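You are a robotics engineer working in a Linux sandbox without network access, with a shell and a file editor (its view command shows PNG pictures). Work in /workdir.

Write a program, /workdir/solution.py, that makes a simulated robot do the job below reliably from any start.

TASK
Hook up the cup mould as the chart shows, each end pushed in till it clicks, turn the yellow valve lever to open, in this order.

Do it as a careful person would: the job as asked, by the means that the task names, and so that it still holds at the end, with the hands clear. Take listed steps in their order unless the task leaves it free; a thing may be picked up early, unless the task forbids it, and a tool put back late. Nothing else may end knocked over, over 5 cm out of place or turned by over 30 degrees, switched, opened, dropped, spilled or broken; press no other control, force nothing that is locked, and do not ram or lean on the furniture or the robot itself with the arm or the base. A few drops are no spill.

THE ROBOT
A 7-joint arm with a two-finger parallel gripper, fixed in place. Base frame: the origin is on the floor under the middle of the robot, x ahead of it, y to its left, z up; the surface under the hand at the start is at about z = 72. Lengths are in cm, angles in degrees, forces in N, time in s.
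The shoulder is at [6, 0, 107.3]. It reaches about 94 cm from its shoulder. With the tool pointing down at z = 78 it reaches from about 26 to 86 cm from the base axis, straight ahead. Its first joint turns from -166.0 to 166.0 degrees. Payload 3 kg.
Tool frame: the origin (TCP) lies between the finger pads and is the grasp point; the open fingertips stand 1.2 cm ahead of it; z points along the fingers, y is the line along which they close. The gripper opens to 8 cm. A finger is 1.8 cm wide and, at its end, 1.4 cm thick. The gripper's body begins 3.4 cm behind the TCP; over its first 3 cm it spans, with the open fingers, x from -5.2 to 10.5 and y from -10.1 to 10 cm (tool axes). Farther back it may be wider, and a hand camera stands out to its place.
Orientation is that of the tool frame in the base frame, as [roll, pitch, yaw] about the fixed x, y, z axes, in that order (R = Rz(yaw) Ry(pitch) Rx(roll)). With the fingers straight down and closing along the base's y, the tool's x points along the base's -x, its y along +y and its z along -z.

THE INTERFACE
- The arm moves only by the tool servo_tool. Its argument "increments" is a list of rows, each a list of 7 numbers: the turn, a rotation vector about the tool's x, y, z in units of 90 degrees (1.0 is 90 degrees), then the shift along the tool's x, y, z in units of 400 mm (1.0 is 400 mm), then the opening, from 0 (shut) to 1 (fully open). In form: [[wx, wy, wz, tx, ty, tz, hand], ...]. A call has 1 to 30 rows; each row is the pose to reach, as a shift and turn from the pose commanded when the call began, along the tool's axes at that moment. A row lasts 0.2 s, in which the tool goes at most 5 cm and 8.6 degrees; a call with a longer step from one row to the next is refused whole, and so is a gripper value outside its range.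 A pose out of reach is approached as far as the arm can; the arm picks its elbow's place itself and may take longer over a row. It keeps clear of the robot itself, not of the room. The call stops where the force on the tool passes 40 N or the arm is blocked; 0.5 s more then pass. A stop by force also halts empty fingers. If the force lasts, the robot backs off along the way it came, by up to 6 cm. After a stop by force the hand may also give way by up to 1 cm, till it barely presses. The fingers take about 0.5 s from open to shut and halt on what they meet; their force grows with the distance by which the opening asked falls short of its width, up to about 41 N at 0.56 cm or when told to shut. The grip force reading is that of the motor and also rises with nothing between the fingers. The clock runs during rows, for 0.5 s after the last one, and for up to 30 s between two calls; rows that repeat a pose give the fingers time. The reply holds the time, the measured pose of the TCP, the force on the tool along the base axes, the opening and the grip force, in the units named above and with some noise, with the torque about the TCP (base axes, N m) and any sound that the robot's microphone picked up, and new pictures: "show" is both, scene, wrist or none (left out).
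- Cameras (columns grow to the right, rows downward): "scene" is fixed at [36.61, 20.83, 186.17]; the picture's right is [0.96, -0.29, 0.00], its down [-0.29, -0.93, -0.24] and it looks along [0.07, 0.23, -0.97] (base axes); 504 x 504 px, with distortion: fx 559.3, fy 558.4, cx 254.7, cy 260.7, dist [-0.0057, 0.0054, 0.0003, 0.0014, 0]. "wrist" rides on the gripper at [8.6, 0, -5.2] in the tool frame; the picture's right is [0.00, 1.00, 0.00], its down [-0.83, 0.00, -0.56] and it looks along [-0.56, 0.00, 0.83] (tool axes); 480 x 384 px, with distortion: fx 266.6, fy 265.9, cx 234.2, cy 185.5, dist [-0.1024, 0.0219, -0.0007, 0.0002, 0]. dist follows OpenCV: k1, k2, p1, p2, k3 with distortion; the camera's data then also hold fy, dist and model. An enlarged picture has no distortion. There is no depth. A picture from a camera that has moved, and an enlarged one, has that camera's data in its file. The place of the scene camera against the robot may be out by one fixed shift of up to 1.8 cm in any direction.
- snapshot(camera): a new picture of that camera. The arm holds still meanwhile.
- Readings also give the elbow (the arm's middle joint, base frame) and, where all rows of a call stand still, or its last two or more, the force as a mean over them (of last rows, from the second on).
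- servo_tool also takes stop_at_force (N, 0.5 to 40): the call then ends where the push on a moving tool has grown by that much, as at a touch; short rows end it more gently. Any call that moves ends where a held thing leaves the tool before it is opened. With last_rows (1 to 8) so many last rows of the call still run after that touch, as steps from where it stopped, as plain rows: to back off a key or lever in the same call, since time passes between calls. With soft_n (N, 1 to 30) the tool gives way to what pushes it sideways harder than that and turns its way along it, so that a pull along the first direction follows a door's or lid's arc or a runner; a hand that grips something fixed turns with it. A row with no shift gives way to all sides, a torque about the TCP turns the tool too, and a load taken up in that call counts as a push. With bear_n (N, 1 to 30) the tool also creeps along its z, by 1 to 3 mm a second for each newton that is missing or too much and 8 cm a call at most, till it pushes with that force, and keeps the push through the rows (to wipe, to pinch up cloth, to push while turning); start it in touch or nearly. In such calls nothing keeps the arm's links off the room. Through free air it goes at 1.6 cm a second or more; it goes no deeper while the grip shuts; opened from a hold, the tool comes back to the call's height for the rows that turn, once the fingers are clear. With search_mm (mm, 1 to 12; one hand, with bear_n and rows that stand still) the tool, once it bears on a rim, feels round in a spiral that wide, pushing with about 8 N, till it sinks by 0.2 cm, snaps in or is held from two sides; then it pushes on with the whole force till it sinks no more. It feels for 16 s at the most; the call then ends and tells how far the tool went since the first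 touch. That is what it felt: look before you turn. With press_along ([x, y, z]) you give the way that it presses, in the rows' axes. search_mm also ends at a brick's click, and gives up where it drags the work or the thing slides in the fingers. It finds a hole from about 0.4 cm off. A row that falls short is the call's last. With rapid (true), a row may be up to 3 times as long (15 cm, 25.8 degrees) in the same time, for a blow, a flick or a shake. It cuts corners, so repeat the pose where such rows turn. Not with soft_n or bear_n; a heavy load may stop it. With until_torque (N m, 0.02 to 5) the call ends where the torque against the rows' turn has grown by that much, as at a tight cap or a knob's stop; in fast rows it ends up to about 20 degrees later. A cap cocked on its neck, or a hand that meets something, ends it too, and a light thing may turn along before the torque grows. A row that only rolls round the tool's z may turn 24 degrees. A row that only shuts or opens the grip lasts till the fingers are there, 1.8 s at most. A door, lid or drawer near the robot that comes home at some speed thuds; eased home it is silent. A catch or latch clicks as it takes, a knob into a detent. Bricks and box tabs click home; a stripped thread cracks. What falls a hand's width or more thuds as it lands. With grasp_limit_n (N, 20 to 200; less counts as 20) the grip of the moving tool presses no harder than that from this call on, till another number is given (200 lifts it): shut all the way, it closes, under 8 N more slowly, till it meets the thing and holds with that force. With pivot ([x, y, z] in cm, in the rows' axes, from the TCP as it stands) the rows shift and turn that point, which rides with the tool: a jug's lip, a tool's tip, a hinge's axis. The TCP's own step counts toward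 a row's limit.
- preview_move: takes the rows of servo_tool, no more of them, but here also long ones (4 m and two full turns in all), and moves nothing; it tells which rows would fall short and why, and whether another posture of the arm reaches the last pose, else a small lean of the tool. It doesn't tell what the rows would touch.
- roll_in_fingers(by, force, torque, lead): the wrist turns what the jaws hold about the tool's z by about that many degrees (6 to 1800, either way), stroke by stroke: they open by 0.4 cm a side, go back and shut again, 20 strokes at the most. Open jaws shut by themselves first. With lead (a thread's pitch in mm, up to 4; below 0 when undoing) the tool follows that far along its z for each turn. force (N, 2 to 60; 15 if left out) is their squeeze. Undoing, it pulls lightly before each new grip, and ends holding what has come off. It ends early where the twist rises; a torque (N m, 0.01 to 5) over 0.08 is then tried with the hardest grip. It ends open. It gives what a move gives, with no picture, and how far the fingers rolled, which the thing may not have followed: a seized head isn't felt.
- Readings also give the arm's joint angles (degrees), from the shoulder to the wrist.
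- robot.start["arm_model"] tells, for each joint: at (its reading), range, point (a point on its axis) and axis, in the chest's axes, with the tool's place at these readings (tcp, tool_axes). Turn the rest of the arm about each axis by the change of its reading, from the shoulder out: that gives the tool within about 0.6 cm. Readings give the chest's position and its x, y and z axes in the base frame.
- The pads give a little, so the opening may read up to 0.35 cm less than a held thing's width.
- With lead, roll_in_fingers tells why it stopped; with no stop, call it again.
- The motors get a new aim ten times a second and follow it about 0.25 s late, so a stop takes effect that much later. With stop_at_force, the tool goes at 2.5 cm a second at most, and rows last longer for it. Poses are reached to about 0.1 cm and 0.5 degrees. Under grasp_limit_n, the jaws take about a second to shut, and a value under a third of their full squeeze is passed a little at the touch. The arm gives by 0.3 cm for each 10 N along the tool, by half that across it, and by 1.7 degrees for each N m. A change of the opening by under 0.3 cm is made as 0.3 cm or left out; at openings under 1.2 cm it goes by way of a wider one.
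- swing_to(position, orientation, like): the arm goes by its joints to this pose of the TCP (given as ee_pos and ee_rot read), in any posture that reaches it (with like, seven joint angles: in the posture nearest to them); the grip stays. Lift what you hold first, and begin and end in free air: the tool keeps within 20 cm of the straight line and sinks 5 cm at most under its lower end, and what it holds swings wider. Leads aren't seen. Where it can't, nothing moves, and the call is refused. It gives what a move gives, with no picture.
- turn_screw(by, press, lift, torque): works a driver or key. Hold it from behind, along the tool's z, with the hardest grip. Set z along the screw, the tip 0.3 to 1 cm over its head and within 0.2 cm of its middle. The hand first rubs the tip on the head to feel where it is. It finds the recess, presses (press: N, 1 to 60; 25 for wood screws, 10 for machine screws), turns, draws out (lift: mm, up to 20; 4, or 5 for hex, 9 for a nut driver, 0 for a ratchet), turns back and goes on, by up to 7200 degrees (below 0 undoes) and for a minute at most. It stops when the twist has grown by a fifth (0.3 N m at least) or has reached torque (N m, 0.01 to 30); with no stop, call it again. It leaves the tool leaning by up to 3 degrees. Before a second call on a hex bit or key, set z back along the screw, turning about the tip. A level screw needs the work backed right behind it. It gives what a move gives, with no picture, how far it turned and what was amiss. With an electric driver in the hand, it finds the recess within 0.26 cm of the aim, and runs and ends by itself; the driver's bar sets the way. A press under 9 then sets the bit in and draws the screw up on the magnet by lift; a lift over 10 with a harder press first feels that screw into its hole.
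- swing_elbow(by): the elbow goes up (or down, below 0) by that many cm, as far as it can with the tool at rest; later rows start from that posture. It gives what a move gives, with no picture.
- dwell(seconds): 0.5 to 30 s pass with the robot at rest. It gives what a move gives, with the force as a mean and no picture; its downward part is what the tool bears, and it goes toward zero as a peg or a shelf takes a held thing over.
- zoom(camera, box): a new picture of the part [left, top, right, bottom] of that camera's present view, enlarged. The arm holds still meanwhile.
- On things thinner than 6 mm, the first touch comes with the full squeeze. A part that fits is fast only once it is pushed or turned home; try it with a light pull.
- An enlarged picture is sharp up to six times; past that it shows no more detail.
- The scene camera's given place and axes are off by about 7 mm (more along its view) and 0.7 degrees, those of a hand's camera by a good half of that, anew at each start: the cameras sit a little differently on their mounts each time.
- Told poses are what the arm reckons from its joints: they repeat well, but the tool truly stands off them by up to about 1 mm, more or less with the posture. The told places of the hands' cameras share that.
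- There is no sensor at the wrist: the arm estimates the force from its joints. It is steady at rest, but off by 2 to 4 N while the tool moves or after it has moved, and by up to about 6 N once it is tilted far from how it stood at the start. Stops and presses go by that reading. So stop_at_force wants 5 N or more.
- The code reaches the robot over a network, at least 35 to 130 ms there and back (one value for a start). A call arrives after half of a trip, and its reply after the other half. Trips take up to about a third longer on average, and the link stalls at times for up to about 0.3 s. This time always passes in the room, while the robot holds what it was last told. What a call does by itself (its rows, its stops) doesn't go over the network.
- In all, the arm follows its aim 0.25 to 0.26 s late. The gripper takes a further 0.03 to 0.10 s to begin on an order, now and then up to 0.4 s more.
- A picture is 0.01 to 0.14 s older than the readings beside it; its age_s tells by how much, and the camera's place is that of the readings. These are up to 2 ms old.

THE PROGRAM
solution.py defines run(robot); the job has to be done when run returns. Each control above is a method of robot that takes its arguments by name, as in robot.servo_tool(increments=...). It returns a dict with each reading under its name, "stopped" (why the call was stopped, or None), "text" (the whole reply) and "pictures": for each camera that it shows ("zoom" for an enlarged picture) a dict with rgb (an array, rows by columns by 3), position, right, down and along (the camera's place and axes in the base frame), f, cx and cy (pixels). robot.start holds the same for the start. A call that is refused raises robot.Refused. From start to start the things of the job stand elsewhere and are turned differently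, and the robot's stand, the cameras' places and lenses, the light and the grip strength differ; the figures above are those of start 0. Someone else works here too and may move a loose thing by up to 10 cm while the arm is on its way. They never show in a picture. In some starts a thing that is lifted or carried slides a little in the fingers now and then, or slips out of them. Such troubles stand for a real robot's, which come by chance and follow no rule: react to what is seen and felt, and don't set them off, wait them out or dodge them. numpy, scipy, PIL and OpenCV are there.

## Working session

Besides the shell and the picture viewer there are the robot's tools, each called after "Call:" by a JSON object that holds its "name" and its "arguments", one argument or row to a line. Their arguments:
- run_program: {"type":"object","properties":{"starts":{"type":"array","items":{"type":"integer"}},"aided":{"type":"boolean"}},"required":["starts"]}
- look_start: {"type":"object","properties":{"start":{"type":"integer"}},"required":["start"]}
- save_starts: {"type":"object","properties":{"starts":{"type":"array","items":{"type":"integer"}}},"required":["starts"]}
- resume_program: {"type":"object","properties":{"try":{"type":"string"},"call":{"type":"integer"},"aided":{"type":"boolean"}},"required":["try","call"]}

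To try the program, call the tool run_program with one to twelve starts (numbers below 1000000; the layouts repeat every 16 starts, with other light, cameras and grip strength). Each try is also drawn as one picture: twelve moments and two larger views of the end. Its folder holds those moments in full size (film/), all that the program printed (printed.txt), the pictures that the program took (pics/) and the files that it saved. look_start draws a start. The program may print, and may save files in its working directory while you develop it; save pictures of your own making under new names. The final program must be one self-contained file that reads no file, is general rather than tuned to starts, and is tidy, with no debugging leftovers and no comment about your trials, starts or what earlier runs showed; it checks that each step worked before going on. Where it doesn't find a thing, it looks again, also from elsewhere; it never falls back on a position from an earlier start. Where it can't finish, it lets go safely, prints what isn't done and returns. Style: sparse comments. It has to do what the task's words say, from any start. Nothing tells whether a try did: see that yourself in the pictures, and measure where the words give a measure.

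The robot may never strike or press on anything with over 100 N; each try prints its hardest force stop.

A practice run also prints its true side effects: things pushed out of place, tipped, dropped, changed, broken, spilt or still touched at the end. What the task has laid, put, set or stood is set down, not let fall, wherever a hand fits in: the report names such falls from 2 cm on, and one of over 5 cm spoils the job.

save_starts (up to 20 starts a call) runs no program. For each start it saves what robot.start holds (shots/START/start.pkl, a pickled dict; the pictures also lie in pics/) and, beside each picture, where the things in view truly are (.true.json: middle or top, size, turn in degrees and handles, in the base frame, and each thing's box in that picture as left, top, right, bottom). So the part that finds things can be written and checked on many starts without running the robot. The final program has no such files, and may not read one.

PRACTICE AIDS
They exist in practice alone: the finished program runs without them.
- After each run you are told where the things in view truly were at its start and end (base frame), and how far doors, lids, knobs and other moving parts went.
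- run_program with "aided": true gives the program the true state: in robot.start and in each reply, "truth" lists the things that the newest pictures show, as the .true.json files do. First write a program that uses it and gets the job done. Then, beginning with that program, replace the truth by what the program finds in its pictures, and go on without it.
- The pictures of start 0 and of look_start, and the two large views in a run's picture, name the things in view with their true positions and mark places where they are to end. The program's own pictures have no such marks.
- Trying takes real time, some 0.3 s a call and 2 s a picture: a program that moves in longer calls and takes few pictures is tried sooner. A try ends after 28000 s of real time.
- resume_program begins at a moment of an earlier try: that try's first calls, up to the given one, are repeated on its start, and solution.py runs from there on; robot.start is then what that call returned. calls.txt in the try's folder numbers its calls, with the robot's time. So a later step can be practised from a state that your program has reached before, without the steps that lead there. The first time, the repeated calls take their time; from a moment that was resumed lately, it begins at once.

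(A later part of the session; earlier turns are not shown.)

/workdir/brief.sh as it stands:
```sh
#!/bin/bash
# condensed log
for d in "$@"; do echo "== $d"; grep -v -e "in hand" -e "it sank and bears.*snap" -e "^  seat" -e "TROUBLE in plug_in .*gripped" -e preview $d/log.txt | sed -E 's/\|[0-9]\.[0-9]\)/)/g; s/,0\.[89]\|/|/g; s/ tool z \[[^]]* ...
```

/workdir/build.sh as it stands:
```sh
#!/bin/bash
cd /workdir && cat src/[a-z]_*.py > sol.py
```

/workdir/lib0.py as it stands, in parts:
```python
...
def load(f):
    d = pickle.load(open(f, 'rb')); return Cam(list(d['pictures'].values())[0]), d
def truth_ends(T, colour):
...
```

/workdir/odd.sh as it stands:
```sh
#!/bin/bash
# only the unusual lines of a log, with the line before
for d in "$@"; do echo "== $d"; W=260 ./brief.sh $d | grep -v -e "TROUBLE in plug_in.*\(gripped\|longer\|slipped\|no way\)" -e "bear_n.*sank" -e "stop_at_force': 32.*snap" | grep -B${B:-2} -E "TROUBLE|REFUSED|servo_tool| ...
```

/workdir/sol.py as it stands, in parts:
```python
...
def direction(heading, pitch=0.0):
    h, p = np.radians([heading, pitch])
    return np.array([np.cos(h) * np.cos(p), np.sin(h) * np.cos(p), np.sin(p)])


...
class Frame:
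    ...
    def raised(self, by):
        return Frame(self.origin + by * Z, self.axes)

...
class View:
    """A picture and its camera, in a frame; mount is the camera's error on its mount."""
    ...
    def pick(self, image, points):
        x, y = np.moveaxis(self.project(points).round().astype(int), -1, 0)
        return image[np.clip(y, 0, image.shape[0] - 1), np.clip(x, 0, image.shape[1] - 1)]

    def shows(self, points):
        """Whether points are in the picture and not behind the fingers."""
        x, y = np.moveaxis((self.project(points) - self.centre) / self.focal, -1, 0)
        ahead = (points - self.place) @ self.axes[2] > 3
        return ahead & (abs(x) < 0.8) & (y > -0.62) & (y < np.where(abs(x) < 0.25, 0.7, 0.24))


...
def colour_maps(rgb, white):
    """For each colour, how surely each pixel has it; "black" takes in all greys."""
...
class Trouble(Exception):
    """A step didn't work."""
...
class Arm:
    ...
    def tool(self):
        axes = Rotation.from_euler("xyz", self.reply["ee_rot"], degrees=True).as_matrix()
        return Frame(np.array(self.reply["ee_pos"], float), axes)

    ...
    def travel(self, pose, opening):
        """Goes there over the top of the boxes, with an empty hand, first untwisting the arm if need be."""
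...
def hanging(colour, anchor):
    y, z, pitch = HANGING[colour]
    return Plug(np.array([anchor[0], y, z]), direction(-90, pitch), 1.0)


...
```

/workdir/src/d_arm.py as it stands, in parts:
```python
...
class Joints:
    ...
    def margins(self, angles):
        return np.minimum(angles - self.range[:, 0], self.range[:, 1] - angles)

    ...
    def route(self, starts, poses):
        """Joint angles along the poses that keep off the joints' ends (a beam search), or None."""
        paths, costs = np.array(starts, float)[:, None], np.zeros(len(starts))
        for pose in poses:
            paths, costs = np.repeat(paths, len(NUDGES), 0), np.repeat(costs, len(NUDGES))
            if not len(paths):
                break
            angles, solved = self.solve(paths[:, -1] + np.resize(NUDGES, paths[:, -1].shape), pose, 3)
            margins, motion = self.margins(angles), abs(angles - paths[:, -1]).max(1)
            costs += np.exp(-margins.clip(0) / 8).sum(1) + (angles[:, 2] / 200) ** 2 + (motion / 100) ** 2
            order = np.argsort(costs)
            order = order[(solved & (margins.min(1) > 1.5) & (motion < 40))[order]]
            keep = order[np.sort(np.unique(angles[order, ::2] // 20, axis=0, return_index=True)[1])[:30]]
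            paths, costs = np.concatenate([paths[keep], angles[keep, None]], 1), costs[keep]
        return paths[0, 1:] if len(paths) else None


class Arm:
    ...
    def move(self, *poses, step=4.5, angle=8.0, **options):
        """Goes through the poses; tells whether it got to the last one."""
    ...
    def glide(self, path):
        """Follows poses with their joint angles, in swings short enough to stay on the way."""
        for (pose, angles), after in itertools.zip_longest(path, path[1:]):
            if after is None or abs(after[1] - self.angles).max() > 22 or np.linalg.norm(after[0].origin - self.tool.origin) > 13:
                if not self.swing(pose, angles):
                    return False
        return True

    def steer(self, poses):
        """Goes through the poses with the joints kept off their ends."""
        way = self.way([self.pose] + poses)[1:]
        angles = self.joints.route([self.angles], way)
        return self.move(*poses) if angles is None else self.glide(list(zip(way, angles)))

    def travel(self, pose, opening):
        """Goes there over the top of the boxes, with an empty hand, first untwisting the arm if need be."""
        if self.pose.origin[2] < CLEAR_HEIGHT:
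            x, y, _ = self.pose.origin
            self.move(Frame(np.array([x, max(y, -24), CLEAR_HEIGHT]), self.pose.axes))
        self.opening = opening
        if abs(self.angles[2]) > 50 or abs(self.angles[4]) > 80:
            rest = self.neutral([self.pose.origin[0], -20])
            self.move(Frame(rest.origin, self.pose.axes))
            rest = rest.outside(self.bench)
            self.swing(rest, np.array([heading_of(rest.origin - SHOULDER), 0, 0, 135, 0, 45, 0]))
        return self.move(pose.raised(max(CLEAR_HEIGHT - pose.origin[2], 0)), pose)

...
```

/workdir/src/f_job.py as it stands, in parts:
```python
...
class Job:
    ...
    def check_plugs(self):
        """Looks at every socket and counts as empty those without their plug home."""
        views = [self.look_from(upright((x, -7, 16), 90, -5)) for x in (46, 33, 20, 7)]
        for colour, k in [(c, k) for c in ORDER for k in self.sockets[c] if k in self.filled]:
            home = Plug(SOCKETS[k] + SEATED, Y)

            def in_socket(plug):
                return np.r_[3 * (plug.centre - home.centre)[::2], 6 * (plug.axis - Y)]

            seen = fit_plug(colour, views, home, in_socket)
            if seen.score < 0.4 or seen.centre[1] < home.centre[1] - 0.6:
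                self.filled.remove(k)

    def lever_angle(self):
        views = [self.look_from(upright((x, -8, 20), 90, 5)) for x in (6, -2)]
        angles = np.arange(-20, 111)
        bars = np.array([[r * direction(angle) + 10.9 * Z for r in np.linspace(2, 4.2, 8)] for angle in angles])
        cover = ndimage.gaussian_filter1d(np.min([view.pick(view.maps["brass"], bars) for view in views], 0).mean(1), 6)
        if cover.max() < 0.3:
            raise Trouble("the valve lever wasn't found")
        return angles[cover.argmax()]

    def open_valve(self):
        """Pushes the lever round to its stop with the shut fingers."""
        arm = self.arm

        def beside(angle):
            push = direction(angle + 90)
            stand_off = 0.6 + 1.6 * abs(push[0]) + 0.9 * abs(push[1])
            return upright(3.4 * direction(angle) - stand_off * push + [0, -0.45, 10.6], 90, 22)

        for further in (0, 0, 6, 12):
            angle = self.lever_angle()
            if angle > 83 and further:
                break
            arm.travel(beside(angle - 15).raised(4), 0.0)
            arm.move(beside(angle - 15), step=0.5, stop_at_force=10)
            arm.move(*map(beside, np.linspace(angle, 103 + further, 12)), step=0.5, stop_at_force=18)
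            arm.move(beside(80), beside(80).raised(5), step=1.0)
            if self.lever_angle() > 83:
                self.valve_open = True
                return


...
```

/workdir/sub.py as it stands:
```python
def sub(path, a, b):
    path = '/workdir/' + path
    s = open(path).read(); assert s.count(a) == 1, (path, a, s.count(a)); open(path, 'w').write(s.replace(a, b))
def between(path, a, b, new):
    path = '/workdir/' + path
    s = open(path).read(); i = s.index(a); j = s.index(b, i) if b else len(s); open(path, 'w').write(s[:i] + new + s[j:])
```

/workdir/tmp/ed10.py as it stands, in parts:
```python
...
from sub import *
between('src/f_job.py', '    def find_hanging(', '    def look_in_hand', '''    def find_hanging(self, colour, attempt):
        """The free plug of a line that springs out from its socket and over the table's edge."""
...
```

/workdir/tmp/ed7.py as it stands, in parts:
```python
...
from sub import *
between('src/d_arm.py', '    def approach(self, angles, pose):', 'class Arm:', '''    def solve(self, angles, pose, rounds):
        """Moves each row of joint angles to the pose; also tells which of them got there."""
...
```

```bash
cd /workdir && cat tmp/t_scan3.py && cat tmp/t_order.py && cat smoke.py
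```

```text
import sys; sys.path.insert(0,'/workdir/tmp')
from t_order import *
def show(job, r):
    if not r: return '-'
    p = r[0][2]; arm = job.arm; way = arm.way(p.grasp.approach() + p.way)
    q = arm.joints.route(arm.joints.postures(way[0]), way); m = arm.joints.margins(q).min(0)
    return 'c%.1f m%.0f j%d l%.0f q3:%.0f d%.0f' % (r[0][0], m.min(), m.argmin() + 1, pitch_of(p.grasp.held.axis), abs(q[:, 2]).max(), abs(np.diff(q, axis=0)).max())
out = []; t = time.time()
for i, colour, order in ((8,'black',[3,5]),(8,'red',[4,1]),(8,'red',[1,4]),(8,'blue',[0,2]),(3,'black',[3,5]),(3,'red',[1,4]),(3,'blue',[0,2]),(3,'orange',[6,9])):
    job = job_for(i); anchor, socket = SOCKETS[order]
    out.append(show(job, job.rank(job.pluggings(Line(colour, [hanging(colour, anchor)], np.zeros((0, 3))), job.room({}, colour), anchor, socket))))
print(' | '.join(out), time.time() - t); t = time.time()
for i in (3, 8):
    job = job_for(i); out = []
    for colour, c, h, k in (('black', (50, -19.4, 0.8), -21, 3), ('black', (6.7, -22.6, 0.9), -147, 3), ('red', (-12, -9.4, 0.85), 171, 1), ('orange', (28.5, -20.8, 0.85), -161, 6), ('green', (66, -7.4, 0.85), 0, 7)):
        line = Line(colour, [Plug(np.array(c), direction(h), 1.0)], np.zeros((0, 3)))
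        out.append(show(job, job.rank(job.pluggings(line, job.room({}, colour), None, SOCKETS[k]))))
    print(' | '.join(out), time.time() - t)
import sys; sys.path.insert(0,'/workdir/tmp')
from t_margin import *
def job_for(i):
    r = R(); r.start = pickle.load(open(f'shots/{i}/start.pkl','rb'))
    job = Job(r); O, F = lay.fr(lay.truth(i)); job.arm.bench = Frame(np.array(O), F)
    job.sockets = {'black': [3, 5], 'red': [1, 4], 'blue': [0, 2], 'green': [7, 8], 'orange': [6, 9]}
    return job
H = HANGING
if __name__ == '__main__':
  for i in map(int, sys.argv[1:]):
    job = job_for(i); print('layout', i, job.arm.shoulder); t = time.time()
    for colour in ORDER:
        out = []
        for order in (job.sockets[colour], job.sockets[colour][::-1]):
            anchor, socket = SOCKETS[order]; y, z, pitch = H[colour]
            dx, h = (0, -90) if 1 else (3 * np.sign(socket[0] - anchor[0]), -90 + 10 * np.sign(socket[0] - anchor[0]))
            line = Line(colour, [Plug(np.array([anchor[0] + dx, y, z]), direction(h, pitch), 1.0)], np.zeros((0, 3)))
            P = list(job.pluggings(line, job.room({}, colour), anchor, socket)); r = job.rank(P)
            out.append('%d/%d ' % (len(r), len(P)) + ('c%.1f m%.0f %s lean%.0f z%s' % (r[0][0], job.arm.rate(r[0][2].grasp.approach(), r[0][2].way)[0], 'F' if r[0][2].grasp.held.axis[0] > 0 else 'N', np.degrees(np.arcsin(r[0][2].grasp.held.axis[2])), np.round(r[0][2].grasp.pose.axes[:, 2] * 10).astype(int).tolist()) if r else ''))
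        print('   %-6s L: %-45s R: %s' % (colour, *out))
        job.filled |= set(job.sockets[colour])
    print('   %.1fs' % (time.time() - t))
"""Runs the job's logic on an ideal mock robot with a saved survey: catches typos and shows plans."""
import sys, pickle, time, os, glob; sys.path.insert(0, '/workdir')
f = os.path.abspath(sys.argv[1]); layout = int(f.split('start')[1].split('/')[0]) % 16
os.chdir('/workdir/tmp'); open('log.txt', 'w')
import dev, sol; from sol import *
(lines, views, white), bench, truth, filled, sockets, _ = pickle.load(open(f, 'rb'))
for v in views: v.maps = colour_maps(v.rgb, white)
class Mock:
    class Refused(Exception): pass
    def __init__(s):
        s.start = pickle.load(open(f'/workdir/shots/{layout}/start.pkl', 'rb')); s.r = dict(s.start); s.J = Joints(s.start); s.w = 1.58
    def put(s, p, q=None):
        q = s.J.solve(np.array([s.r['joint angles'] if q is None else q], float), p, 5)[0][0]
        s.r = dict(s.r, ee_pos=p.origin, ee_rot=Rotation.from_matrix(p.axes).as_euler('xyz', degrees=True), text='', stopped=None); s.r['joint angles'] = q
    def servo_tool(s, increments, **k):
        assert 1 <= len(increments) <= 30
        here = Frame(np.array(s.r['ee_pos']), Rotation.from_euler('xyz', s.r['ee_rot'], degrees=True).as_matrix()); last = here
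        for row in increments:
            p = Frame(np.array(row[3:6]) * 40, Rotation.from_rotvec(np.array(row[:3]) * np.pi / 2).as_matrix()).outside(here)
            d = p.inside(last); assert np.linalg.norm(d.origin) <= 5 and Rotation.from_matrix(d.axes).magnitude() <= np.radians(8.6), d; last = p; s.put(p)
        s.r['gripper_width'] = row[6] * 8 or s.w
        if 'search_mm' in k:
            s.put(last.shifted(2.3 * np.array(k['press_along']))); s.r['text'] = 'heard: snap'
        return s.r
    def swing_to(s, position, orientation, like):
        s.put(Frame(np.array(position), Rotation.from_euler('xyz', orientation, degrees=True).as_matrix()), like); return s.r
    def preview_move(s, increments): return {'text': 'every row is in reach'}
    def snapshot(s, camera): return s.start
    def dwell(s, seconds): return s.r
m = Mock(); job = Job(dev.Spy(m)); job.arm.bench, job.mount, job.white, job.sockets, job.filled = bench, np.zeros(6), white, sockets, set(filled)
HANG = HANGING
def find(colour, vs, points, pitches, count=1, prior=None):
    a = job.anchor(colour)
    if len(pitches) > 1:
        return [Plug(np.array([a[0], *HANG[colour][:2]]), direction(-90, HANG[colour][2]), 3)]
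    if a is not None: return [Plug(np.array([a[0] + 20, -22, 0.85]), direction(-15), 3)] if colour in LEADS else []
    return lines[colour].plugs if colour in lines else []
sol.find_plugs = find; sol.fit_plug = lambda c, v, g, p=None: Plug(g.centre, g.axis, 1.0)
sol.trace = lambda c, v, a, b: lines[c].course
_lo = sol.lies_on; sol.lies_on = lambda a, b, v: _lo(a, b, views)
_take = Job.take
def take(self, colour, plug, grasp, *a):
    m.w = 2.7 if abs(grasp.held.axis[1]) > 0.5 else 1.58; return _take(self, colour, plug, grasp, *a)
Job.take = take
_shift = Job.shift
def shift(self, line, *a):
    _shift(self, line, *a); raise SystemExit if len(sys.argv) < 3 else Trouble('shifted')
Job.shift = shift
t = time.time()
try:
    for c in (sys.argv[2].split(',') if len(sys.argv) > 2 else ORDER): job.hook_up(c)
    job.check_plugs(); Job.lever_angle = lambda s, it=iter([0, 90, 90, 90]): next(it); job.open_valve()
except SystemExit: pass
print('time %.1f' % (time.time() - t))
os.system("grep -e chose -e took -e shifted -e TROUBLE log.txt | sed -E 's/ tool z \\[[^]]*\\]//; s/ +/ /g' | cut -c1-150 | head -${N:-24}")
```

```bash
cd /workdir && python tmp/t_scan3.py && python - <<'E'
from sub import *
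between('src/d_arm.py', '        way = self.way([self.pose] + poses)[1:]', '    def travel', '''        here, *way = self.way([self.pose] + poses)
        for way in (way, [here] * 4 + way):
            angles = self.joints.route([self.angles], way)
            if angles is not None:
                return self.glide(list(zip(way, angles)))
        return self.move(*poses)

''')
sub('src/d_arm.py', "costs += np.exp(-margins.clip(0) / 8).sum(1) + (angles[:, 2] / 200) ** 2 + (motion / 100) ** 2", """twist = np.hypot(angles[:, 2] / 200, angles[:, 4] / 350)
            costs += np.exp(-margins.clip(0) / 8).sum(1) + twist ** 2 + (motion / 100) ** 2""")
E
./build.sh && python tmp/t_scan3.py; ls -d /workdir/runs/028_start5/pics/* | tail -12
```

```text
c5.1 m9 j4 l22 q3:76 d39 | c4.8 m11 j2 l22 q3:82 d23 | c7.4 m11 j4 l42 q3:58 d33 | c4.2 m16 j4 l30 q3:49 d35 | c4.7 m12 j4 l30 q3:49 d40 | c3.2 m18 j4 l36 q3:49 d39 | c2.3 m19 j7 l30 q3:41 d37 | c4.9 m13 j4 l22 q3:79 d26 24.11085796356201
c5.8 m16 j7 l12 q3:48 d17 | c3.9 m19 j4 l12 q3:4 d13 | c3.2 m29 j4 l12 q3:7 d12 | c3.6 m17 j4 l12 q3:8 d12 | c4.1 m19 j4 l12 q3:7 d13 3.473921775817871
c5.6 m16 j4 l12 q3:26 d14 | c4.7 m16 j4 l12 q3:11 d12 | c3.2 m21 j4 l12 q3:10 d12 | c3.1 m22 j4 l12 q3:9 d12 | c4.1 m25 j4 l12 q3:5 d11 6.475194454193115
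c5.1 m9 j4 l22 q3:76 d39 | c4.5 m12 j2 l22 q3:81 d23 | c7.7 m10 j4 l42 q3:58 d33 | c4.7 m16 j4 l36 q3:49 d39 | c5.2 m12 j4 l36 q3:62 d36 | c3.2 m18 j4 l36 q3:49 d39 | c2.4 m24 j4 l36 q3:45 d35 | c5.9 m10 j4 l22 q3:79 d31 26.24978518486023
c5.8 m16 j7 l12 q3:48 d17 | c3.9 m19 j4 l12 q3:9 d12 | c3.2 m29 j4 l12 q3:8 d12 | c3.6 m17 j4 l12 q3:7 d13 | c4.1 m18 j4 l12 q3:8 d11 3.1147055625915527
c5.6 m16 j4 l12 q3:27 d12 | c4.7 m16 j4 l12 q3:12 d12 | c3.2 m21 j4 l12 q3:11 d12 | c3.1 m22 j4 l12 q3:9 d12 | c4.1 m25 j4 l12 q3:11 d11 6.585690259933472
/workdir/runs/028_start5/pics/424_wrist.json
/workdir/runs/028_start5/pics/424_wrist.png
/workdir/runs/028_start5/pics/426_wrist.json
/workdir/runs/028_start5/pics/426_wrist.png
/workdir/runs/028_start5/pics/428_wrist.json
/workdir/runs/028_start5/pics/428_wrist.png
/workdir/runs/028_start5/pics/430_wrist.json
/workdir/runs/028_start5/pics/430_wrist.png
/workdir/runs/028_start5/pics/437_wrist.json
/workdir/runs/028_start5/pics/437_wrist.png
/workdir/runs/028_start5/pics/439_wrist.json
/workdir/runs/028_start5/pics/439_wrist.png
```

```bash
cd /workdir && python - <<'E'
import cv2, numpy as np
ims=[cv2.imread(f'runs/028_start5/pics/{n}_wrist.png') for n in (428,430,437,439)]
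cv2.imwrite('tmp/lever.png', np.vstack([np.hstack(ims[:2]),np.hstack(ims[2:])]))
E
grep -h "lever" runs/0[12]*/log.txt | tr '\n' ' '
```

```text
#235 lever -20 #243 lever 89 #234 lever -20 #242 lever 90 #249 lever -20 #257 lever 89 #268 lever -20 #276 lever 91 #347 lever -20 #355 lever 90 #266 lever -20 #274 lever 90 #485 lever -20 #493 lever 90 #395 lever -20 #403 lever 89 #384 lever -20 #392 lever 90 #436 lever -20 #444 lever 90 
```

View /workdir/tmp/lever.png

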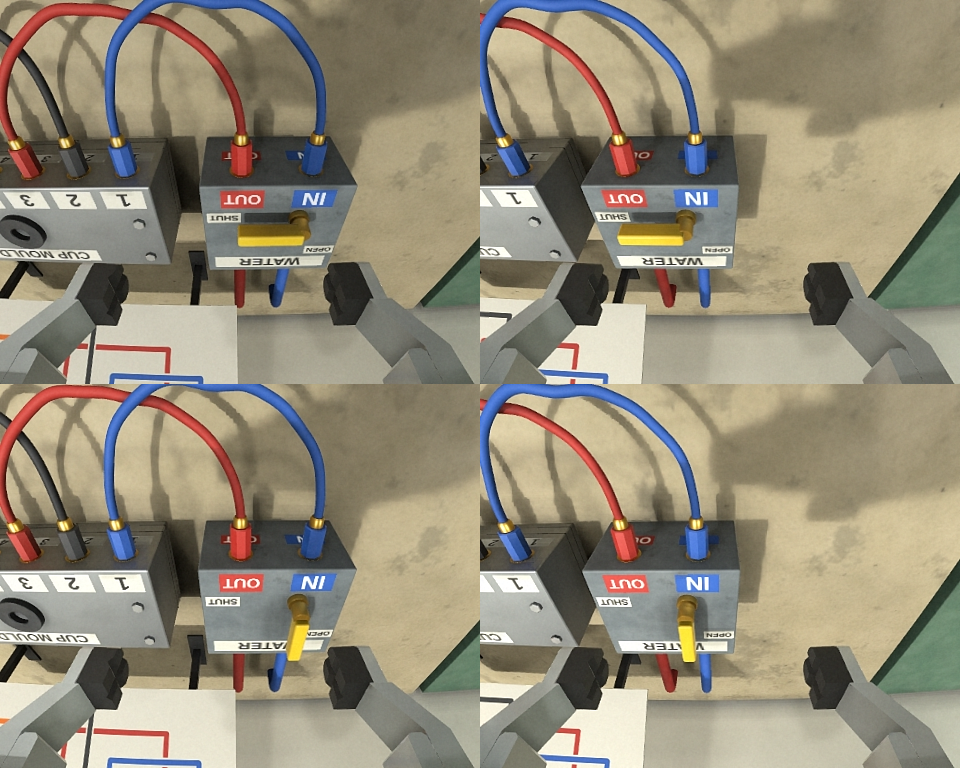

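```bash
cd /workdir && grep -i -E "lever|valve" runs/028_start5/*.txt | grep -v "^runs/028_start5/log" | head -5; python - <<'E'
import pickle, json, glob, numpy as np, cv2, sys
sys.path.insert(0,'/workdir')
from sol import *
for run in ('028_start4','028_start5','028_start7'):
    f = sorted(glob.glob(f'runs/{run}/*hanging.pkl'))[-1]
    (lines, views, white), bench, truth, filled, sockets, sh = pickle.load(open(f,'rb'))
    P = sorted(glob.glob(f'runs/{run}/pics/*_wrist.png'))[-4:]
    V=[]
    for p in P:
        d = json.load(open(p[:-3]+'json')); d['rgb']=cv2.imread(p)[...,::-1]; d['position']=np.array(d['position'])
        v = View(d, bench); v.maps = colour_maps(v.rgb, white); V.append(v)
    for z in (10.2,10.4,10.6,10.9):
        out=[]
        for views in (V[:2],V[2:]):
            angles = np.arange(-45, 136)
            bars = np.array([[r * direction(angle) + z * Z for r in np.linspace(2, 4.2, 8)] for angle in angles])
            cover = ndimage.gaussian_filter1d(np.min([view.pick(view.maps["brass"], bars) for view in views], 0).mean(1), 8, mode='constant')
            out.append((int(angles[cover.argmax()]), round(float(cover.max()),2)))
        print(run, z, out)
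E
```

```text
runs/028_start5/printed.txt:all hooked up and the valve is open
028_start4 10.2 [(-7, 1.0), (92, 0.87)]
028_start4 10.4 [(-10, 0.99), (92, 0.86)]
028_start4 10.6 [(-14, 0.99), (92, 0.83)]
028_start4 10.9 [(-21, 0.99), (91, 0.78)]
028_start5 10.2 [(-2, 1.0), (82, 0.88)]
028_start5 10.4 [(-6, 0.99), (83, 0.87)]
028_start5 10.6 [(-10, 0.99), (83, 0.85)]
028_start5 10.9 [(-16, 0.99), (82, 0.79)]
028_start7 10.2 [(1, 1.0), (90, 0.89)]
028_start7 10.4 [(-3, 1.0), (91, 0.88)]
028_start7 10.6 [(-6, 1.0), (91, 0.87)]
028_start7 10.9 [(-12, 0.99), (91, 0.85)]
```

```bash
cd /workdir && python - <<'E'
from sub import *
between('src/f_job.py', "        angles = np.arange(-20, 111)", "    def open_valve", '''        angles = np.arange(-45, 136)
        bars = np.array([[r * direction(angle) + 10.2 * Z for r in np.linspace(2, 4.2, 8)] for angle in angles])
        cover = np.min([view.pick(view.maps["brass"], bars) for view in views], 0).mean(1)
        cover = ndimage.gaussian_filter1d(cover, 8, mode="constant")
        if cover.max() < 0.3:
            raise Trouble("the valve lever wasn't found")
        return np.clip(angles[cover.argmax()], 0, 90)

''')
between('src/f_job.py', "        for further in (0, 0, 6, 12):", "\n\ndef run", '''        angle = self.lever_angle()
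        for further in (0, 6, 12):
            arm.travel(beside(angle - 25).raised(4), 0.0)
            arm.move(beside(angle - 25), step=0.5, stop_at_force=10)
            arm.move(*map(beside, np.linspace(angle, 103 + further, 12)), step=0.5, stop_at_force=18)
            arm.move(beside(80), beside(80).raised(5), step=1.0)
            angle = self.lever_angle()
            if angle > 83:
                self.valve_open = True
                return
''')
sub('src/f_job.py', """            if seen.score < 0.4 or seen.centre[1] < home.centre[1] - 0.6:
                self.filled.remove(k)""", """            out = seen.score < 0.4 or seen.centre[1] < home.centre[1] - 0.6
            if out and any(view.shows(home.centre) for view in views):
                self.filled.remove(k)""")
E
./build.sh && N=8 python smoke.py runs/021_start8/071_survey.pkl red 2>&1 | tail -12; cat solution.py
```

```text
 chose cost 5.2 margin 17 q [80, 42, 3, 103, 10, 28, -53]
 #14 took red [-24. -7.63 0.84] h171 p-2 s1.00 held [-0.98 0. 0.21] w 1.58 q [80, 50, 4, 99, 10, 24, -53]
 chose cost 1.3 margin 11 q [-85, 77, 34, 153, -142, 16, -158]
 #48 took red [ 24. -33. -8.] h-90 p-58 s1.00 held [-0.93 0. 0.37] w 1.58 q [-83, 88, 30, 145, -148, 20, -158]
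time 9.3
import sys; sys.path.insert(0,'/workdir')
from dev import run
```

Call:
{"name": "run_program", "arguments": {
  "starts": [24,16,17,18],
  "aided": true
}}

```text
start 24: the program ran to its end; ended at 674 s after 424 calls; force stops 0; side effects: none; picture: runs/029_start24/film.png
truly, at the start (base frame, cm): red hose middle [30.6, 47.3, 72.9]; red coupling middle [24.2, 62.8, 72.8], turned 89.0 degrees; red coupling middle [35.2, 31.1, 72.9], turned -76.0 degrees; blue hose middle [33.6, 42.1, 72.5]; blue coupling middle [20.5, 51.8, 72.8], turned -79.0 degrees; blue coupling middle [47.1, 33.0, 72.8], turned -135.0 degrees; black hose middle [37.3, 32.6, 73.4]; black coupling middle [24.4, 35.6, 72.9], turned -102.0 degrees; black coupling middle [49.6, 27.8, 72.9], turned -113.0 degrees; green lead middle [52.9, 14.9, 72.5]; green plug middle [44.1, 26.1, 72.8], turned -26.0 degrees; green plug middle [61.4, 3.5, 72.8], turned -54.0 degrees; orange lead middle [62.8, 4.8, 72.4]; orange plug middle [49.4, 15.7, 72.8], turned 41.0 degrees; orange plug middle [76.2, -6.1, 72.8], turned 75.0 degrees; yellow valve lever middle [37.3, 54.7, 82.1], turned to 0.0 degrees (shut 0.0, open 90.0)
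truly, at the end (base frame, cm): red hose middle [37.2, 37.1, 77.7]; red coupling middle [49.4, 36.0, 78.0], turned -46.0 degrees; red coupling middle [36.0, 49.4, 78.0], turned -44.0 degrees; blue hose middle [31.7, 42.2, 78.0]; blue coupling middle [31.7, 53.7, 78.0], turned 147.0 degrees; blue coupling middle [43.0, 42.4, 78.0], turned 133.0 degrees; black hose middle [44.3, 30.9, 77.4]; black coupling middle [52.6, 32.8, 78.0], turned 136.0 degrees; black coupling middle [46.2, 39.2, 78.0], turned -45.0 degrees; green lead middle [57.6, 17.2, 76.8]; green plug middle [59.3, 26.1, 78.0], turned -59.0 degrees; green plug middle [66.4, 19.0, 78.0], turned 118.0 degrees; orange lead middle [57.9, 16.6, 77.0]; orange plug middle [56.1, 29.3, 78.0], turned -48.0 degrees; orange plug middle [70.6, 14.8, 78.0], turned -66.0 degrees; yellow valve lever middle [37.3, 57.9, 82.1], turned to 90.0 degrees (shut 0.0, open 90.0)
truly, parts that move: yellow valve lever turns from 0 (shut) to 90 (open) degrees: 0 at the start, 0 to 90 on the way, 90 at the end
all hooked up and the valve is open

start 16: the program ran to its end; ended at 691 s after 419 calls; force stops 1, the hardest at 40 N; side effects: none; picture: runs/029_start16/film.png
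truly, at the start (base frame, cm): red hose middle [33.4, 64.4, 72.5]; red coupling middle [21.8, 76.6, 72.8], turned 106.0 degrees; red coupling middle [44.9, 52.2, 72.8], turned -42.0 degrees; blue hose middle [22.8, 53.6, 72.5]; blue coupling middle [10.1, 63.8, 72.8], turned -150.0 degrees; blue coupling middle [35.6, 43.5, 72.8], turned -84.0 degrees; black hose middle [43.3, 49.8, 72.6]; black coupling middle [33.1, 58.3, 72.8], turned -39.0 degrees; black coupling middle [53.6, 41.3, 72.8], turned 140.0 degrees; green lead middle [57.0, 28.8, 72.5]; green plug middle [47.7, 39.5, 72.8], turned 30.0 degrees; green plug middle [66.3, 18.0, 72.8], turned 49.0 degrees; orange lead middle [57.6, 20.0, 72.4]; orange plug middle [46.3, 33.0, 72.8], turned 38.0 degrees; orange plug middle [69.0, 7.0, 72.8], turned 47.0 degrees; yellow valve lever middle [37.4, 68.8, 82.1], turned to 0.0 degrees (shut 0.0, open 90.0)
truly, at the end (base frame, cm): red hose middle [37.2, 51.2, 77.6]; red coupling middle [49.4, 50.1, 78.0], turned -46.0 degrees; red coupling middle [36.0, 63.5, 78.0], turned 137.0 degrees; blue hose middle [31.7, 56.3, 77.9]; blue coupling middle [31.8, 67.8, 78.0], turned -168.0 degrees; blue coupling middle [43.1, 56.5, 78.0], turned 125.0 degrees; black hose middle [44.3, 45.1, 77.4]; black coupling middle [46.2, 53.3, 78.0], turned 170.0 degrees; black coupling middle [52.6, 46.9, 78.0], turned -50.0 degrees; green lead middle [57.6, 31.2, 76.9]; green plug middle [59.3, 40.2, 78.0], turned -2.0 degrees; green plug middle [66.4, 33.1, 78.0], turned -50.0 degrees; orange lead middle [57.9, 30.6, 77.2]; orange plug middle [56.1, 43.4, 78.0], turned -72.0 degrees; orange plug middle [70.6, 28.9, 78.0], turned -41.0 degrees; yellow valve lever middle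 [37.4, 72.0, 82.1], turned to 90.0 degrees (shut 0.0, open 90.0)
truly, parts that move: yellow valve lever turns from 0 (shut) to 90 (open) degrees: 0 at the start, 0 to 90 on the way, 90 at the end
all hooked up and the valve is open

start 17: the program ran to its end; ended at 1222 s after 686 calls; force stops 4, the hardest at 44 N; side effects: none; picture: runs/029_start17/film.png
truly, at the start (base frame, cm): red hose middle [77.6, 11.2, 72.5]; red coupling middle [77.4, 28.0, 72.8], turned -157.0 degrees; red coupling middle [78.5, -5.5, 72.8], turned -174.0 degrees; blue hose middle [64.8, 11.3, 72.5]; blue coupling middle [62.9, 27.5, 72.8], turned -115.0 degrees; blue coupling middle [66.7, -4.9, 72.8], turned 149.0 degrees; black hose middle [69.9, -6.8, 72.6]; black coupling middle [66.7, 6.1, 72.8], turned 14.0 degrees; black coupling middle [73.5, -19.7, 72.8], turned 15.0 degrees; green lead middle [69.2, -26.4, 72.5]; green plug middle [69.7, -12.2, 72.8], turned -174.0 degrees; green plug middle [68.7, -40.6, 72.8], turned 7.0 degrees; orange lead middle [63.7, -33.0, 72.4]; orange plug middle [63.0, -15.7, 72.8], turned 0.0 degrees; orange plug middle [64.5, -50.3, 72.8], turned 9.0 degrees; yellow valve lever middle [85.1, 17.2, 82.1], turned to 0.0 degrees (shut 0.0, open 90.0)
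truly, at the end (base frame, cm): red hose middle [72.5, 5.0, 77.8]; red coupling middle [80.4, 14.4, 78.0], turned -155.0 degrees; red coupling middle [80.4, -4.5, 78.0], turned 67.0 degrees; blue hose middle [72.2, 12.4, 77.9]; blue coupling middle [80.4, 20.5, 78.0], turned -139.0 degrees; blue coupling middle [80.4, 4.5, 78.1], turned 25.0 degrees; black hose middle [73.2, -4.5, 77.6]; black coupling middle [80.4, 0.0, 78.0], turned -91.0 degrees; black coupling middle [80.4, -9.0, 78.0], turned 90.0 degrees; green lead middle [66.7, -17.7, 74.8]; green plug middle [80.3, -18.5, 78.0], turned 179.0 degrees; green plug middle [55.8, -17.4, 67.1], turned -175.0 degrees; orange lead middle [63.7, -33.0, 72.4]; orange plug middle [63.0, -15.7, 72.8], turned 0.0 degrees; orange plug middle [64.5, -50.3, 72.8], turned 9.0 degrees; yellow valve lever middle [85.1, 17.2, 82.1], turned to 0.0 degrees (shut 0.0, open 90.0)
truly, parts that move: yellow valve lever turns from 0 (shut) to 90 (open) degrees: 0 at the start, 0 to 0 on the way, 0 at the end
trying again: the green plug didn't go in
trying again: the green plug didn't go in
trying again: the green plug didn't go in
trying again: the green plug didn't go in
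trying again: the green plug didn't go in
stopped: the green plug didn't go in
not hooked up: green, orange
the valve isn't open

start 18: the program ran to its end; ended at 665 s after 430 calls; force stops 0; side effects: none; picture: runs/029_start18/film.png
truly, at the start (base frame, cm): red hose middle [20.8, 54.6, 72.5]; red coupling middle [9.1, 66.6, 72.8], turned 106.0 degrees; red coupling middle [32.5, 42.5, 72.8], turned -41.0 degrees; blue hose middle [16.1, 50.4, 72.5]; blue coupling middle [4.3, 61.7, 72.8], turned -155.0 degrees; blue coupling middle [28.0, 39.3, 72.8], turned -89.0 degrees; black hose middle [46.8, 41.9, 72.6]; black coupling middle [36.6, 50.3, 72.8], turned 24.0 degrees; black coupling middle [56.0, 32.3, 72.8], turned 73.0 degrees; green lead middle [49.9, 24.7, 72.6]; green plug middle [36.9, 30.2, 72.8], turned -109.0 degrees; green plug middle [61.7, 16.8, 72.8], turned -128.0 degrees; orange lead middle [53.7, 14.6, 72.4]; orange plug middle [41.6, 27.0, 72.8], turned -125.0 degrees; orange plug middle [65.7, 2.1, 72.8], turned 92.0 degrees; yellow valve lever middle [33.8, 65.3, 82.1], turned to 0.0 degrees (shut 0.0, open 90.0)
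truly, at the end (base frame, cm): red hose middle [33.6, 47.7, 77.7]; red coupling middle [45.8, 46.6, 78.0], turned -46.0 degrees; red coupling middle [32.5, 60.0, 78.0], turned 136.0 degrees; blue hose middle [28.1, 52.8, 78.0]; blue coupling middle [28.2, 64.3, 78.0], turned 128.0 degrees; blue coupling middle [39.5, 53.0, 78.0], turned 91.0 degrees; black hose middle [40.8, 41.5, 77.5]; black coupling middle [49.1, 43.4, 78.0], turned -133.0 degrees; black coupling middle [42.7, 49.8, 78.0], turned -175.0 degrees; green lead middle [53.9, 27.8, 77.0]; green plug middle [55.7, 36.7, 78.0], turned 135.0 degrees; green plug middle [62.8, 29.6, 78.0], turned -45.0 degrees; orange lead middle [54.3, 27.2, 77.4]; orange plug middle [52.6, 39.9, 78.0], turned -8.0 degrees; orange plug middle [67.1, 25.4, 78.0], turned -45.0 degrees; yellow valve lever middle [33.8, 68.5, 82.1], turned to 90.0 degrees (shut 0.0, open 90.0)
truly, parts that move: yellow valve lever turns from 0 (shut) to 90 (open) degrees: 0 at the start, 0 to 90 on the way, 90 at the end
all hooked up and the valve is open
```

```bash
cd /workdir && W=250 ./brief.sh runs/029_start17 | awk '/push blue/{n++} n>=2' | head -40; N=12 ./odd.sh runs/029_start16 runs/029_start18 runs/029_start24
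```

```text
 #258 push blue 15.0 True off [0.14 0.02 0.35]
#267 t427 survey green (32,-16|178) (60,-16|-2); orange (35,-22|-177) (70,-21|3)
 chose cost 2.6 margin 43 q [-17, 42, 4, 101, 14, 41, -113]
 #275 took green [ 31.59 -15.5 0.85] h178 p-0 s0.89 ERR mm [-3 0 -1] deg 1 held [-0.98 0. 0.21] w 1.57 q [-17, 49, 5, 98, 14, 36, -114]
 #288 push green 38.0 True off [ 0.09 0.16 -0.01]
#296 t474 hanging green (38,-30,-4.8|-86) [ 38.37 -29.56 -4.75] h-86 p-58 s2.90ERR mm [-1 -2 0] deg 5
 chose cost 0.0 margin 24 q [2, 36, -21, 130, 133, 29, -145]
 #307 took green [ 38.38 -29.54 -4.68] h-86 p-58 s1.00 ERR mm [ 0 -2 1] deg 6 held [0.93 0. 0.37] w 1.59 q [2, 47, -20, 122, 136, 31, -145]
 #325 servo_tool {'bear_n': 30, 'search_mm': 6} stopped in row 10: it sank and bears again, or is held from two sides; [] F [-2.9, -1.8, 1.9] w 1.59 q [-52, 67, 40, 76, -46, 32, -182]
 #326 servo_tool {'stop_at_force': 32} stopped in row 10: F; [] F [-5.3, 0.1, 2.4] w 1.59 q [-52, 68, 40, 76, -45, 33, -183]
 #331 servo_tool {'stop_at_force': 32} stopped in row 9: the force on the tool passed its limit at 44 N (the readings are from after the stop); the c [] F [-4.9, 0.3, 3.8] w 1.59 q [-49, 67, 39, 73, -43, 39, -184]
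 #335 servo_tool {'bear_n': 30, 'search_mm': 6} stopped in row 10: it sank and bears again, or is held from two sides; [] F [-1.8, -2.6, -1.0] w 1.59 q [-49, 66, 38, 74, -44, 36, -182]
 #336 servo_tool {'stop_at_force': 32} stopped in row 9: F; [] F [-5.2, -0.1, 2.3] w 1.59 q [-49, 66, 38, 74, -43, 37, -183]
 #337 push green 48.0 False off [-0.07 -1.59 0.75]
 TROUBLE in plug_in the green plug didn't go in
#362 t602 hanging green (38,-29,-4.8|-83) [ 38.35 -29.48 -4.8 ] h-83 p-59 s3.21ERR mm [-1 -2 1] deg 5
 chose cost 0.0 margin 23 q [-11, 35, -10, 129, 131, 28, -152]
 #373 took green [ 38.36 -29.46 -4.72] h-83 p-59 s0.99 ERR mm [ 1 -2 2] deg 6 held [0.93 0. 0.37] w 1.59 q [-9, 45, -11, 121, 135, 29, -153]
 #391 servo_tool {'bear_n': 30, 'search_mm': 6} stopped in row 10: it sank and bears again, or is held from two sides; [] F [-4.0, -1.4, 3.3] w 1.59 q [-52, 67, 39, 77, -45, 31, -183]
 #392 servo_tool {'stop_at_force': 32} stopped in row 9: F; [] F [-7.0, 0.2, 3.9] w 1.59 q [-51, 67, 39, 76, -45, 32, -183]
 #396 servo_tool {'bear_n': 30, 'search_mm': 6} stopped in row 10: it sank and bears again, or is held from two sides; [] F [-2.4, 0.0, 2.0] w 1.59 q [-49, 66, 38, 74, -44, 38, -185]
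 #397 servo_tool {'stop_at_force': 32} stopped in row 9: F; [] F [-4.2, 0.4, 1.4] w 1.59 q [-49, 66, 38, 73, -44, 39, -185]
 #401 servo_tool {'bear_n': 30, 'search_mm': 6} stopped in row 10: it sank and bears again, or is held from two sides; [] F [-3.0, -0.7, 0.9] w 1.59 q [-46, 67, 37, 68, -41, 47, -184]
 #402 push green 48.0 False off [-0.03 -1.62 0.64]
 TROUBLE in plug_in the green plug didn't go in
#428 t722 hanging green (38,-29,-4.8|-83) [ 38.16 -29.37 -4.84] h-83 p-60 s3.18ERR mm [-1 -2 0] deg 7
 chose cost 0.0 margin 23 q [-11, 35, -10, 129, 132, 28, -153]
 #439 took green [ 38.17 -29.36 -4.75] h-83 p-59 s1.00 ERR mm [ 0 -2 1] deg 7 held [0.93 0. 0.37] w 1.59 q [-9, 45, -11, 121, 135, 29, -153]
 #457 servo_tool {'bear_n': 30, 'search_mm': 6} stopped in row 10: it sank and bears again, or is held from two sides; [] F [-2.4, -1.4, 0.3] w 1.57 q [-52, 67, 40, 76, -45, 33, -184]
 #458 servo_tool {'stop_at_force': 32} stopped in row 8: F; [] F [-6.4, -0.4, 2.1] w 1.57 q [-52, 67, 40, 76, -44, 33, -184]
 #462 servo_tool {'bear_n': 30, 'search_mm': 6} stopped in row 10: it sank and bears again, or is held from two sides; [] F [-1.9, 0.9, -0.7] w 1.57 q [-49, 66, 38, 73, -44, 38, -183]
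 #463 servo_tool {'stop_at_force': 32} stopped in row 8: F; [] F [-6.2, 1.9, 1.9] w 1.57 q [-49, 67, 38, 73, -43, 39, -183]
 #467 servo_tool {'bear_n': 30, 'search_mm': 6} stopped in row 10: it sank and bears again, or is held from two sides; [] F [-1.8, -1.0, -1.0] w 1.57 q [-50, 66, 38, 76, -44, 32, -182]
 #468 servo_tool {'stop_at_force': 32} stopped in row 9: F; [] F [-5.1, 0.7, 0.9] w 1.57 q [-50, 66, 38, 76, -44, 33, -182]
 #469 push green 48.0 False off [-0.03 -1.65 0.77]
 TROUBLE in plug_in the green plug didn't go in
#495 t846 hanging green (38,-29,-4.8|-84) [ 37.85 -29.38 -4.82] h-84 p-60 s3.35ERR mm [-1 -2 0] deg 7
 chose cost 0.0 margin 24 q [-10, 34, -11, 129, 133, 28, -153]
 #506 took green [ 37.86 -29.37 -4.76] h-84 p-60 s0.99 ERR mm [ 1 -2 1] deg 7 held [0.93 0. 0.37] w 1.59 q [-8, 45, -11, 122, 137, 30, -154]
 #524 servo_tool {'bear_n': 30, 'search_mm': 6} stopped in row 10: it sank and bears again, or is held from two sides; [] F [-3.5, -1.5, -0.8] w 1.56 q [-52, 67, 40, 76, -46, 32, -182]
== runs/029_start16
 chose cost 3.4 margin 36 q [58, 33, 6, 117, 14, 29, -98]
 #45 took black [ 6.3 -15.37 0.85] h-164 p-7 s0.67  [1 0 0] deg 7 w 1.57 q [63, 41, 3, 114, 8, 25, -94]
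 #63 servo_tool {'stop_at_force': 32} stopped in row 10: F; [] F [-1.4, -3.2, 1.1] w 1.57 q [53, 40, 1, 108, -3, 24, 10]
--
 chose cost 2.1 margin 36 q [30, 26, 6, 131, 19, 26, -112]
 #335 took orange [ 33.84 -18.99 0.7 ] h177 p-11 s0.69  [ 3 0 -2] deg 14 w 1.57 q [42, 35, -2, 129, 7, 17, -100]
 #349 servo_tool {'stop_at_force': 32} stopped in row 14: the force on the tool passed its limit at 40 N (the readings are from after the stop); the [] F [-1.2, -1.8, 3.7] w 1.6 q [41, 41, 0, 110, 2, 
== runs/029_start18
 chose cost 2.3 margin 21 q [-50, -39, 124, 140, 49, 31, 76]
 #200 took blue [ 16.54 -22.55 0.85] h2 p-0 s0.89  [-1 -1 0] deg 0 w 1.55 q [-58, -47, 134, 136, 56, 27, 73]
 #204 REFUSED swing_to it found no way there; nothing moved [-24.0, -44.0, 90.0, 141.0, 43.0, 52.0, 77.0]
== runs/029_start24
 #108 push red 24.0 True off [0.06 0.11 0.05]
#116 t200 hanging red (24,-33,-8.0|-92) [ 23.81 -33.04 -8.04] h-92 p-57 s2.95 [ 1 -3 0] deg 2
 #123 REFUSED swing_to it found no way there; nothing moved [-87.0, 78.0, 34.0, 154.0, -142.0, 20.0, -158.0]
 chose cost 1.3 margin 11 q [-77, 72, 36, 151, -153, 14, -138]
 #129 took red [ 23.7 -32.94 -7.88] h-92 p-57 s0.99  [ 0 -1 2] deg 2 w 1.67 q [-70, 81, 33, 143, -163, 16, -128]
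 #131 REFUSED swing_to it found no way there; nothing moved [-75.0, 76.0, 39.0, 153.0, -144.0, 26.0, -137.0]
--
 #190 push blue -1.0 True off [ 0.1 0.25 -0.01]
#198 t323 hanging blue (-1,-33,-6.8|-91) [ -0.77 -33.16 -6.81] h-91 p-51 s2.63 [ 0 -2 -1] deg 3
 #204 REFUSED swing_to it found no way there; nothing moved [143.0, 40.0, -40.0, 152.0, -10.0, 12.0, 92.0]
--
#411 check [0, 1, 2, 3, 4, 5, 6, 7, 8, 9]
```

```bash
cd /workdir && grep -E "in hand" runs/029_start17/log.txt | sed -n '7,20p' | cut -c1-200; sed -n '/^32[0-9] /p' runs/029_start17/calls.txt | cut -c1-100;  ls runs/029_start17/pics | grep png | tr '\n' ' ' | cut -c1-1500; ls runs/029_start17/*hand.pkl | head -14 | tr '\n' ' '
```

```text
  #286 in hand [-0.23  0.07  0.08] [-0.   -0.01 -0.01] s1.00 fit ERR mm [-4  2  3] deg 1 | prior ERR mm [-1  1  2] deg 0
  #323 in hand [-0.54  0.02  0.38] [ 0.02  0.01 -0.05] s0.81 fit ERR mm [-3  0  2] deg 10 | prior ERR mm [ 3 -1 -2] deg 8
  #328 in hand [-0.55 -0.    0.37] [ 0.02 -0.   -0.06] s0.82 fit ERR mm [-3  0  3] deg 8 | prior ERR mm [ 2  0 -1] deg 5
  #333 in hand [-0.33  0.01  0.2 ] [-0.    0.    0.01] s0.79 fit ERR mm [-7  0  4] deg 6 | prior ERR mm [-4  0  2] deg 7
  #389 in hand [-0.46  0.01  0.39] [ 0.02  0.01 -0.05] s0.82 fit ERR mm [-3  0  3] deg 8 | prior ERR mm [ 2  0 -1] deg 6
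  #394 in hand [-0.48  0.    0.39] [ 0.02  0.   -0.06] s0.84 fit ERR mm [-3  0  3] deg 9 | prior ERR mm [ 2  0 -1] deg 5
  #399 in hand [-0.3   0.01  0.08] [ 0.02  0.   -0.06] s0.78 fit ERR mm [-6  0  3] deg 12 | prior ERR mm [-3  0  2] deg 8
  #455 in hand [-0.53  0.01  0.46] [ 0.01  0.01 -0.03] s0.80 fit ERR mm [-3  0  2] deg 7 | prior ERR mm [ 3  0 -2] deg 6
  #460 in hand [-0.5   0.    0.41] [ 0.02  0.01 -0.07] s0.84 fit ERR mm [-3  0  3] deg 9 | prior ERR mm [ 2  0 -2] deg 5
  #465 in hand [-0.32  0.01  0.14] [-0.02 -0.    0.05] s0.81 fit ERR mm [-6  0  3] deg 7 | prior ERR mm [-3  0  2] deg 10
  #522 in hand [-0.58  0.01  0.39] [ 0.02  0.   -0.05] s0.81 fit ERR mm [-3  0  2] deg 8 | prior ERR mm [ 3  0 -2] deg 5
  #527 in hand [-0.49 -0.01  0.43] [ 0.06  0.   -0.2 ] s0.76 fit ERR mm [-2  0  2] deg 17 | prior ERR mm [ 3  0 -2] deg 6
  #532 in hand [-0.74  0.01  0.31] [-0.06 -0.01  0.19] s0.60 fit ERR mm [-9  0  5] deg 6 | prior ERR mm [-2  0  2] deg 18
  #588 in hand [-0.51  0.01  0.42] [ 0.02  0.01 -0.06] s0.83 fit ERR mm [-3  0  1] deg 9 | prior ERR mm [ 2  0 -3] deg 5
320 510.2 s swing_to
321 511.6 s swing_to
322 512.8 s swing_to
323 512.9 s snapshot
324 514.0 s servo_tool
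325 523.6 s servo_tool
326 526.1 s servo_tool
327 527.4 s servo_tool
328 527.5 s snapshot
329 528.6 s servo_tool
000_scene.png 000_wrist.png 002_scene.png 005_wrist.png 007_wrist.png 010_wrist.png 012_wrist.png 015_wrist.png 017_wrist.png 020_wrist.png 026_wrist.png 040_wrist.png 042_wrist.png 045_wrist.png 051_wrist.png 072_wrist.png 081_wrist.png 085_wrist.png 093_wrist.png 113_wrist.png 122_wrist.png 124_wrist.png 126_wrist.png 132_wrist.png 144_wrist.png 147_wrist.png 149_wrist.png 155_wrist.png 174_wrist.png 182_wrist.png 185_wrist.png 195_wrist.png 217_wrist.png 225_wrist.png 227_wrist.png 230_wrist.png 235_wrist.png 254_wrist.png 262_wrist.png 265_wrist.png 275_wrist.png 295_wrist.png 303_wrist.png 305_wrist.png 307_wrist.png 313_wrist.png 327_wrist.png 335_wrist.png 338_wrist.png 347_wrist.png 367_wrist.png 372_wrist.png 378_wrist.png 405_wrist.png 408_wrist.png 417_wrist.png 437_wrist.png 442_wrist.png 447_wrist.png 474_wrist.png 478_wrist.png 486_wrist.png 506_wrist.png 511_wrist.png 516_wrist.png 544_wrist.png 548_wrist.png 556_wrist.png 575_wrist.png 581_wrist.png 586_wrist.png 613_wrist.png 616_wrist.png 624_wrist.png 644_wrist.png 649_wrist.png 654_wrist.png 681_wrist.png 685_wrist.png 693_wrist.png 712_wrist.png 717_wrist.png 723_wrist.png 
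runs/029_start17/058_hand.pkl runs/029_start17/092_hand.pkl runs/029_start17/145_hand.pkl runs/029_start17/184_hand.pkl runs/029_start17/218_hand.pkl runs/029_start17/256_hand.pkl runs/029_start17/286_hand.pkl runs/029_start17/323_hand.pkl runs/029_start17/328_hand.pkl runs/029_start17/333_hand.pkl runs/029_start17/389_hand.pkl runs/029_start17/394_hand.pkl runs/029_start17/399_hand.pkl runs/029_start17/455_hand.pkl 
```

```bash
cd /workdir && cat > tmp/t_hand.py <<'E'
import sys, pickle, glob; sys.path.insert(0,'/workdir')
import numpy as np, sol, cv2; from sol import *
from lib0 import truth_ends
np.set_printoptions(precision=2, suppress=True, linewidth=200)
tiles=[]
for f in sys.argv[1:]:
    (c, h, views, white, tool), bench, truth, filled, sockets, sh = pickle.load(open(f, 'rb'))
    v = views[0]
    E = [((p - tool.origin) @ tool.axes, d @ tool.axes) for p, d in truth_ends(truth, c)]
    p, d = min(E, key=lambda e: np.linalg.norm(e[0]))
    print(f, 'held', h.centre, h.axis, 'true', p, d, 'bench', (tool.origin + tool.axes @ p - bench.origin) @ bench.axes, (tool.axes @ d) @ bench.axes)
    im = cv2.resize(v.rgb[120:360, 114:354], (480, 480), interpolation=cv2.INTER_CUBIC)
    tiles.append(im)
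cv2.imwrite('tmp/hand.png', np.hstack(tiles[:3])[...,::-1])
E
python tmp/t_hand.py runs/029_start17/{323,328,333}_hand.pkl; cat lib0.py | sed -n '/def truth_ends/,/^def /p' | head -30
```

```text
runs/029_start17/323_hand.pkl held [0.37 0.   0.65] [0.93 0.   0.37] true [0.11 0.05 0.83] [ 0.87 -0.    0.49] bench [48.03 -7.14  5.73] [-0.    0.99 -0.14]
runs/029_start17/328_hand.pkl held [0.37 0.   0.65] [0.93 0.   0.37] true [0.16 0.01 0.76] [ 0.89 -0.    0.45] bench [48.03 -7.04  5.73] [-0.    1.   -0.09]
runs/029_start17/333_hand.pkl held [-0.18 -0.    1.02] [ 0.95 -0.    0.31] true [ 0.2  -0.    0.83] [ 0.91 -0.    0.42] bench [48.03 -6.64  6.23] [-0.    0.99 -0.13]
def truth_ends(T, colour):
    line = [t for t in T if t['name'].startswith(colour) and 'corners' in t]
    out = []
    for t in T:
        if t['name'].startswith(colour) and 'size' in t:
            c = np.array(t['centre'], float)
            k = np.array(line[0]['corners'], float); k = k[np.argmin(np.linalg.norm(k - c, axis=1))]
            d = c - k; out.append((c, d / np.linalg.norm(d)))
    return out
def brief(tag, r):
```

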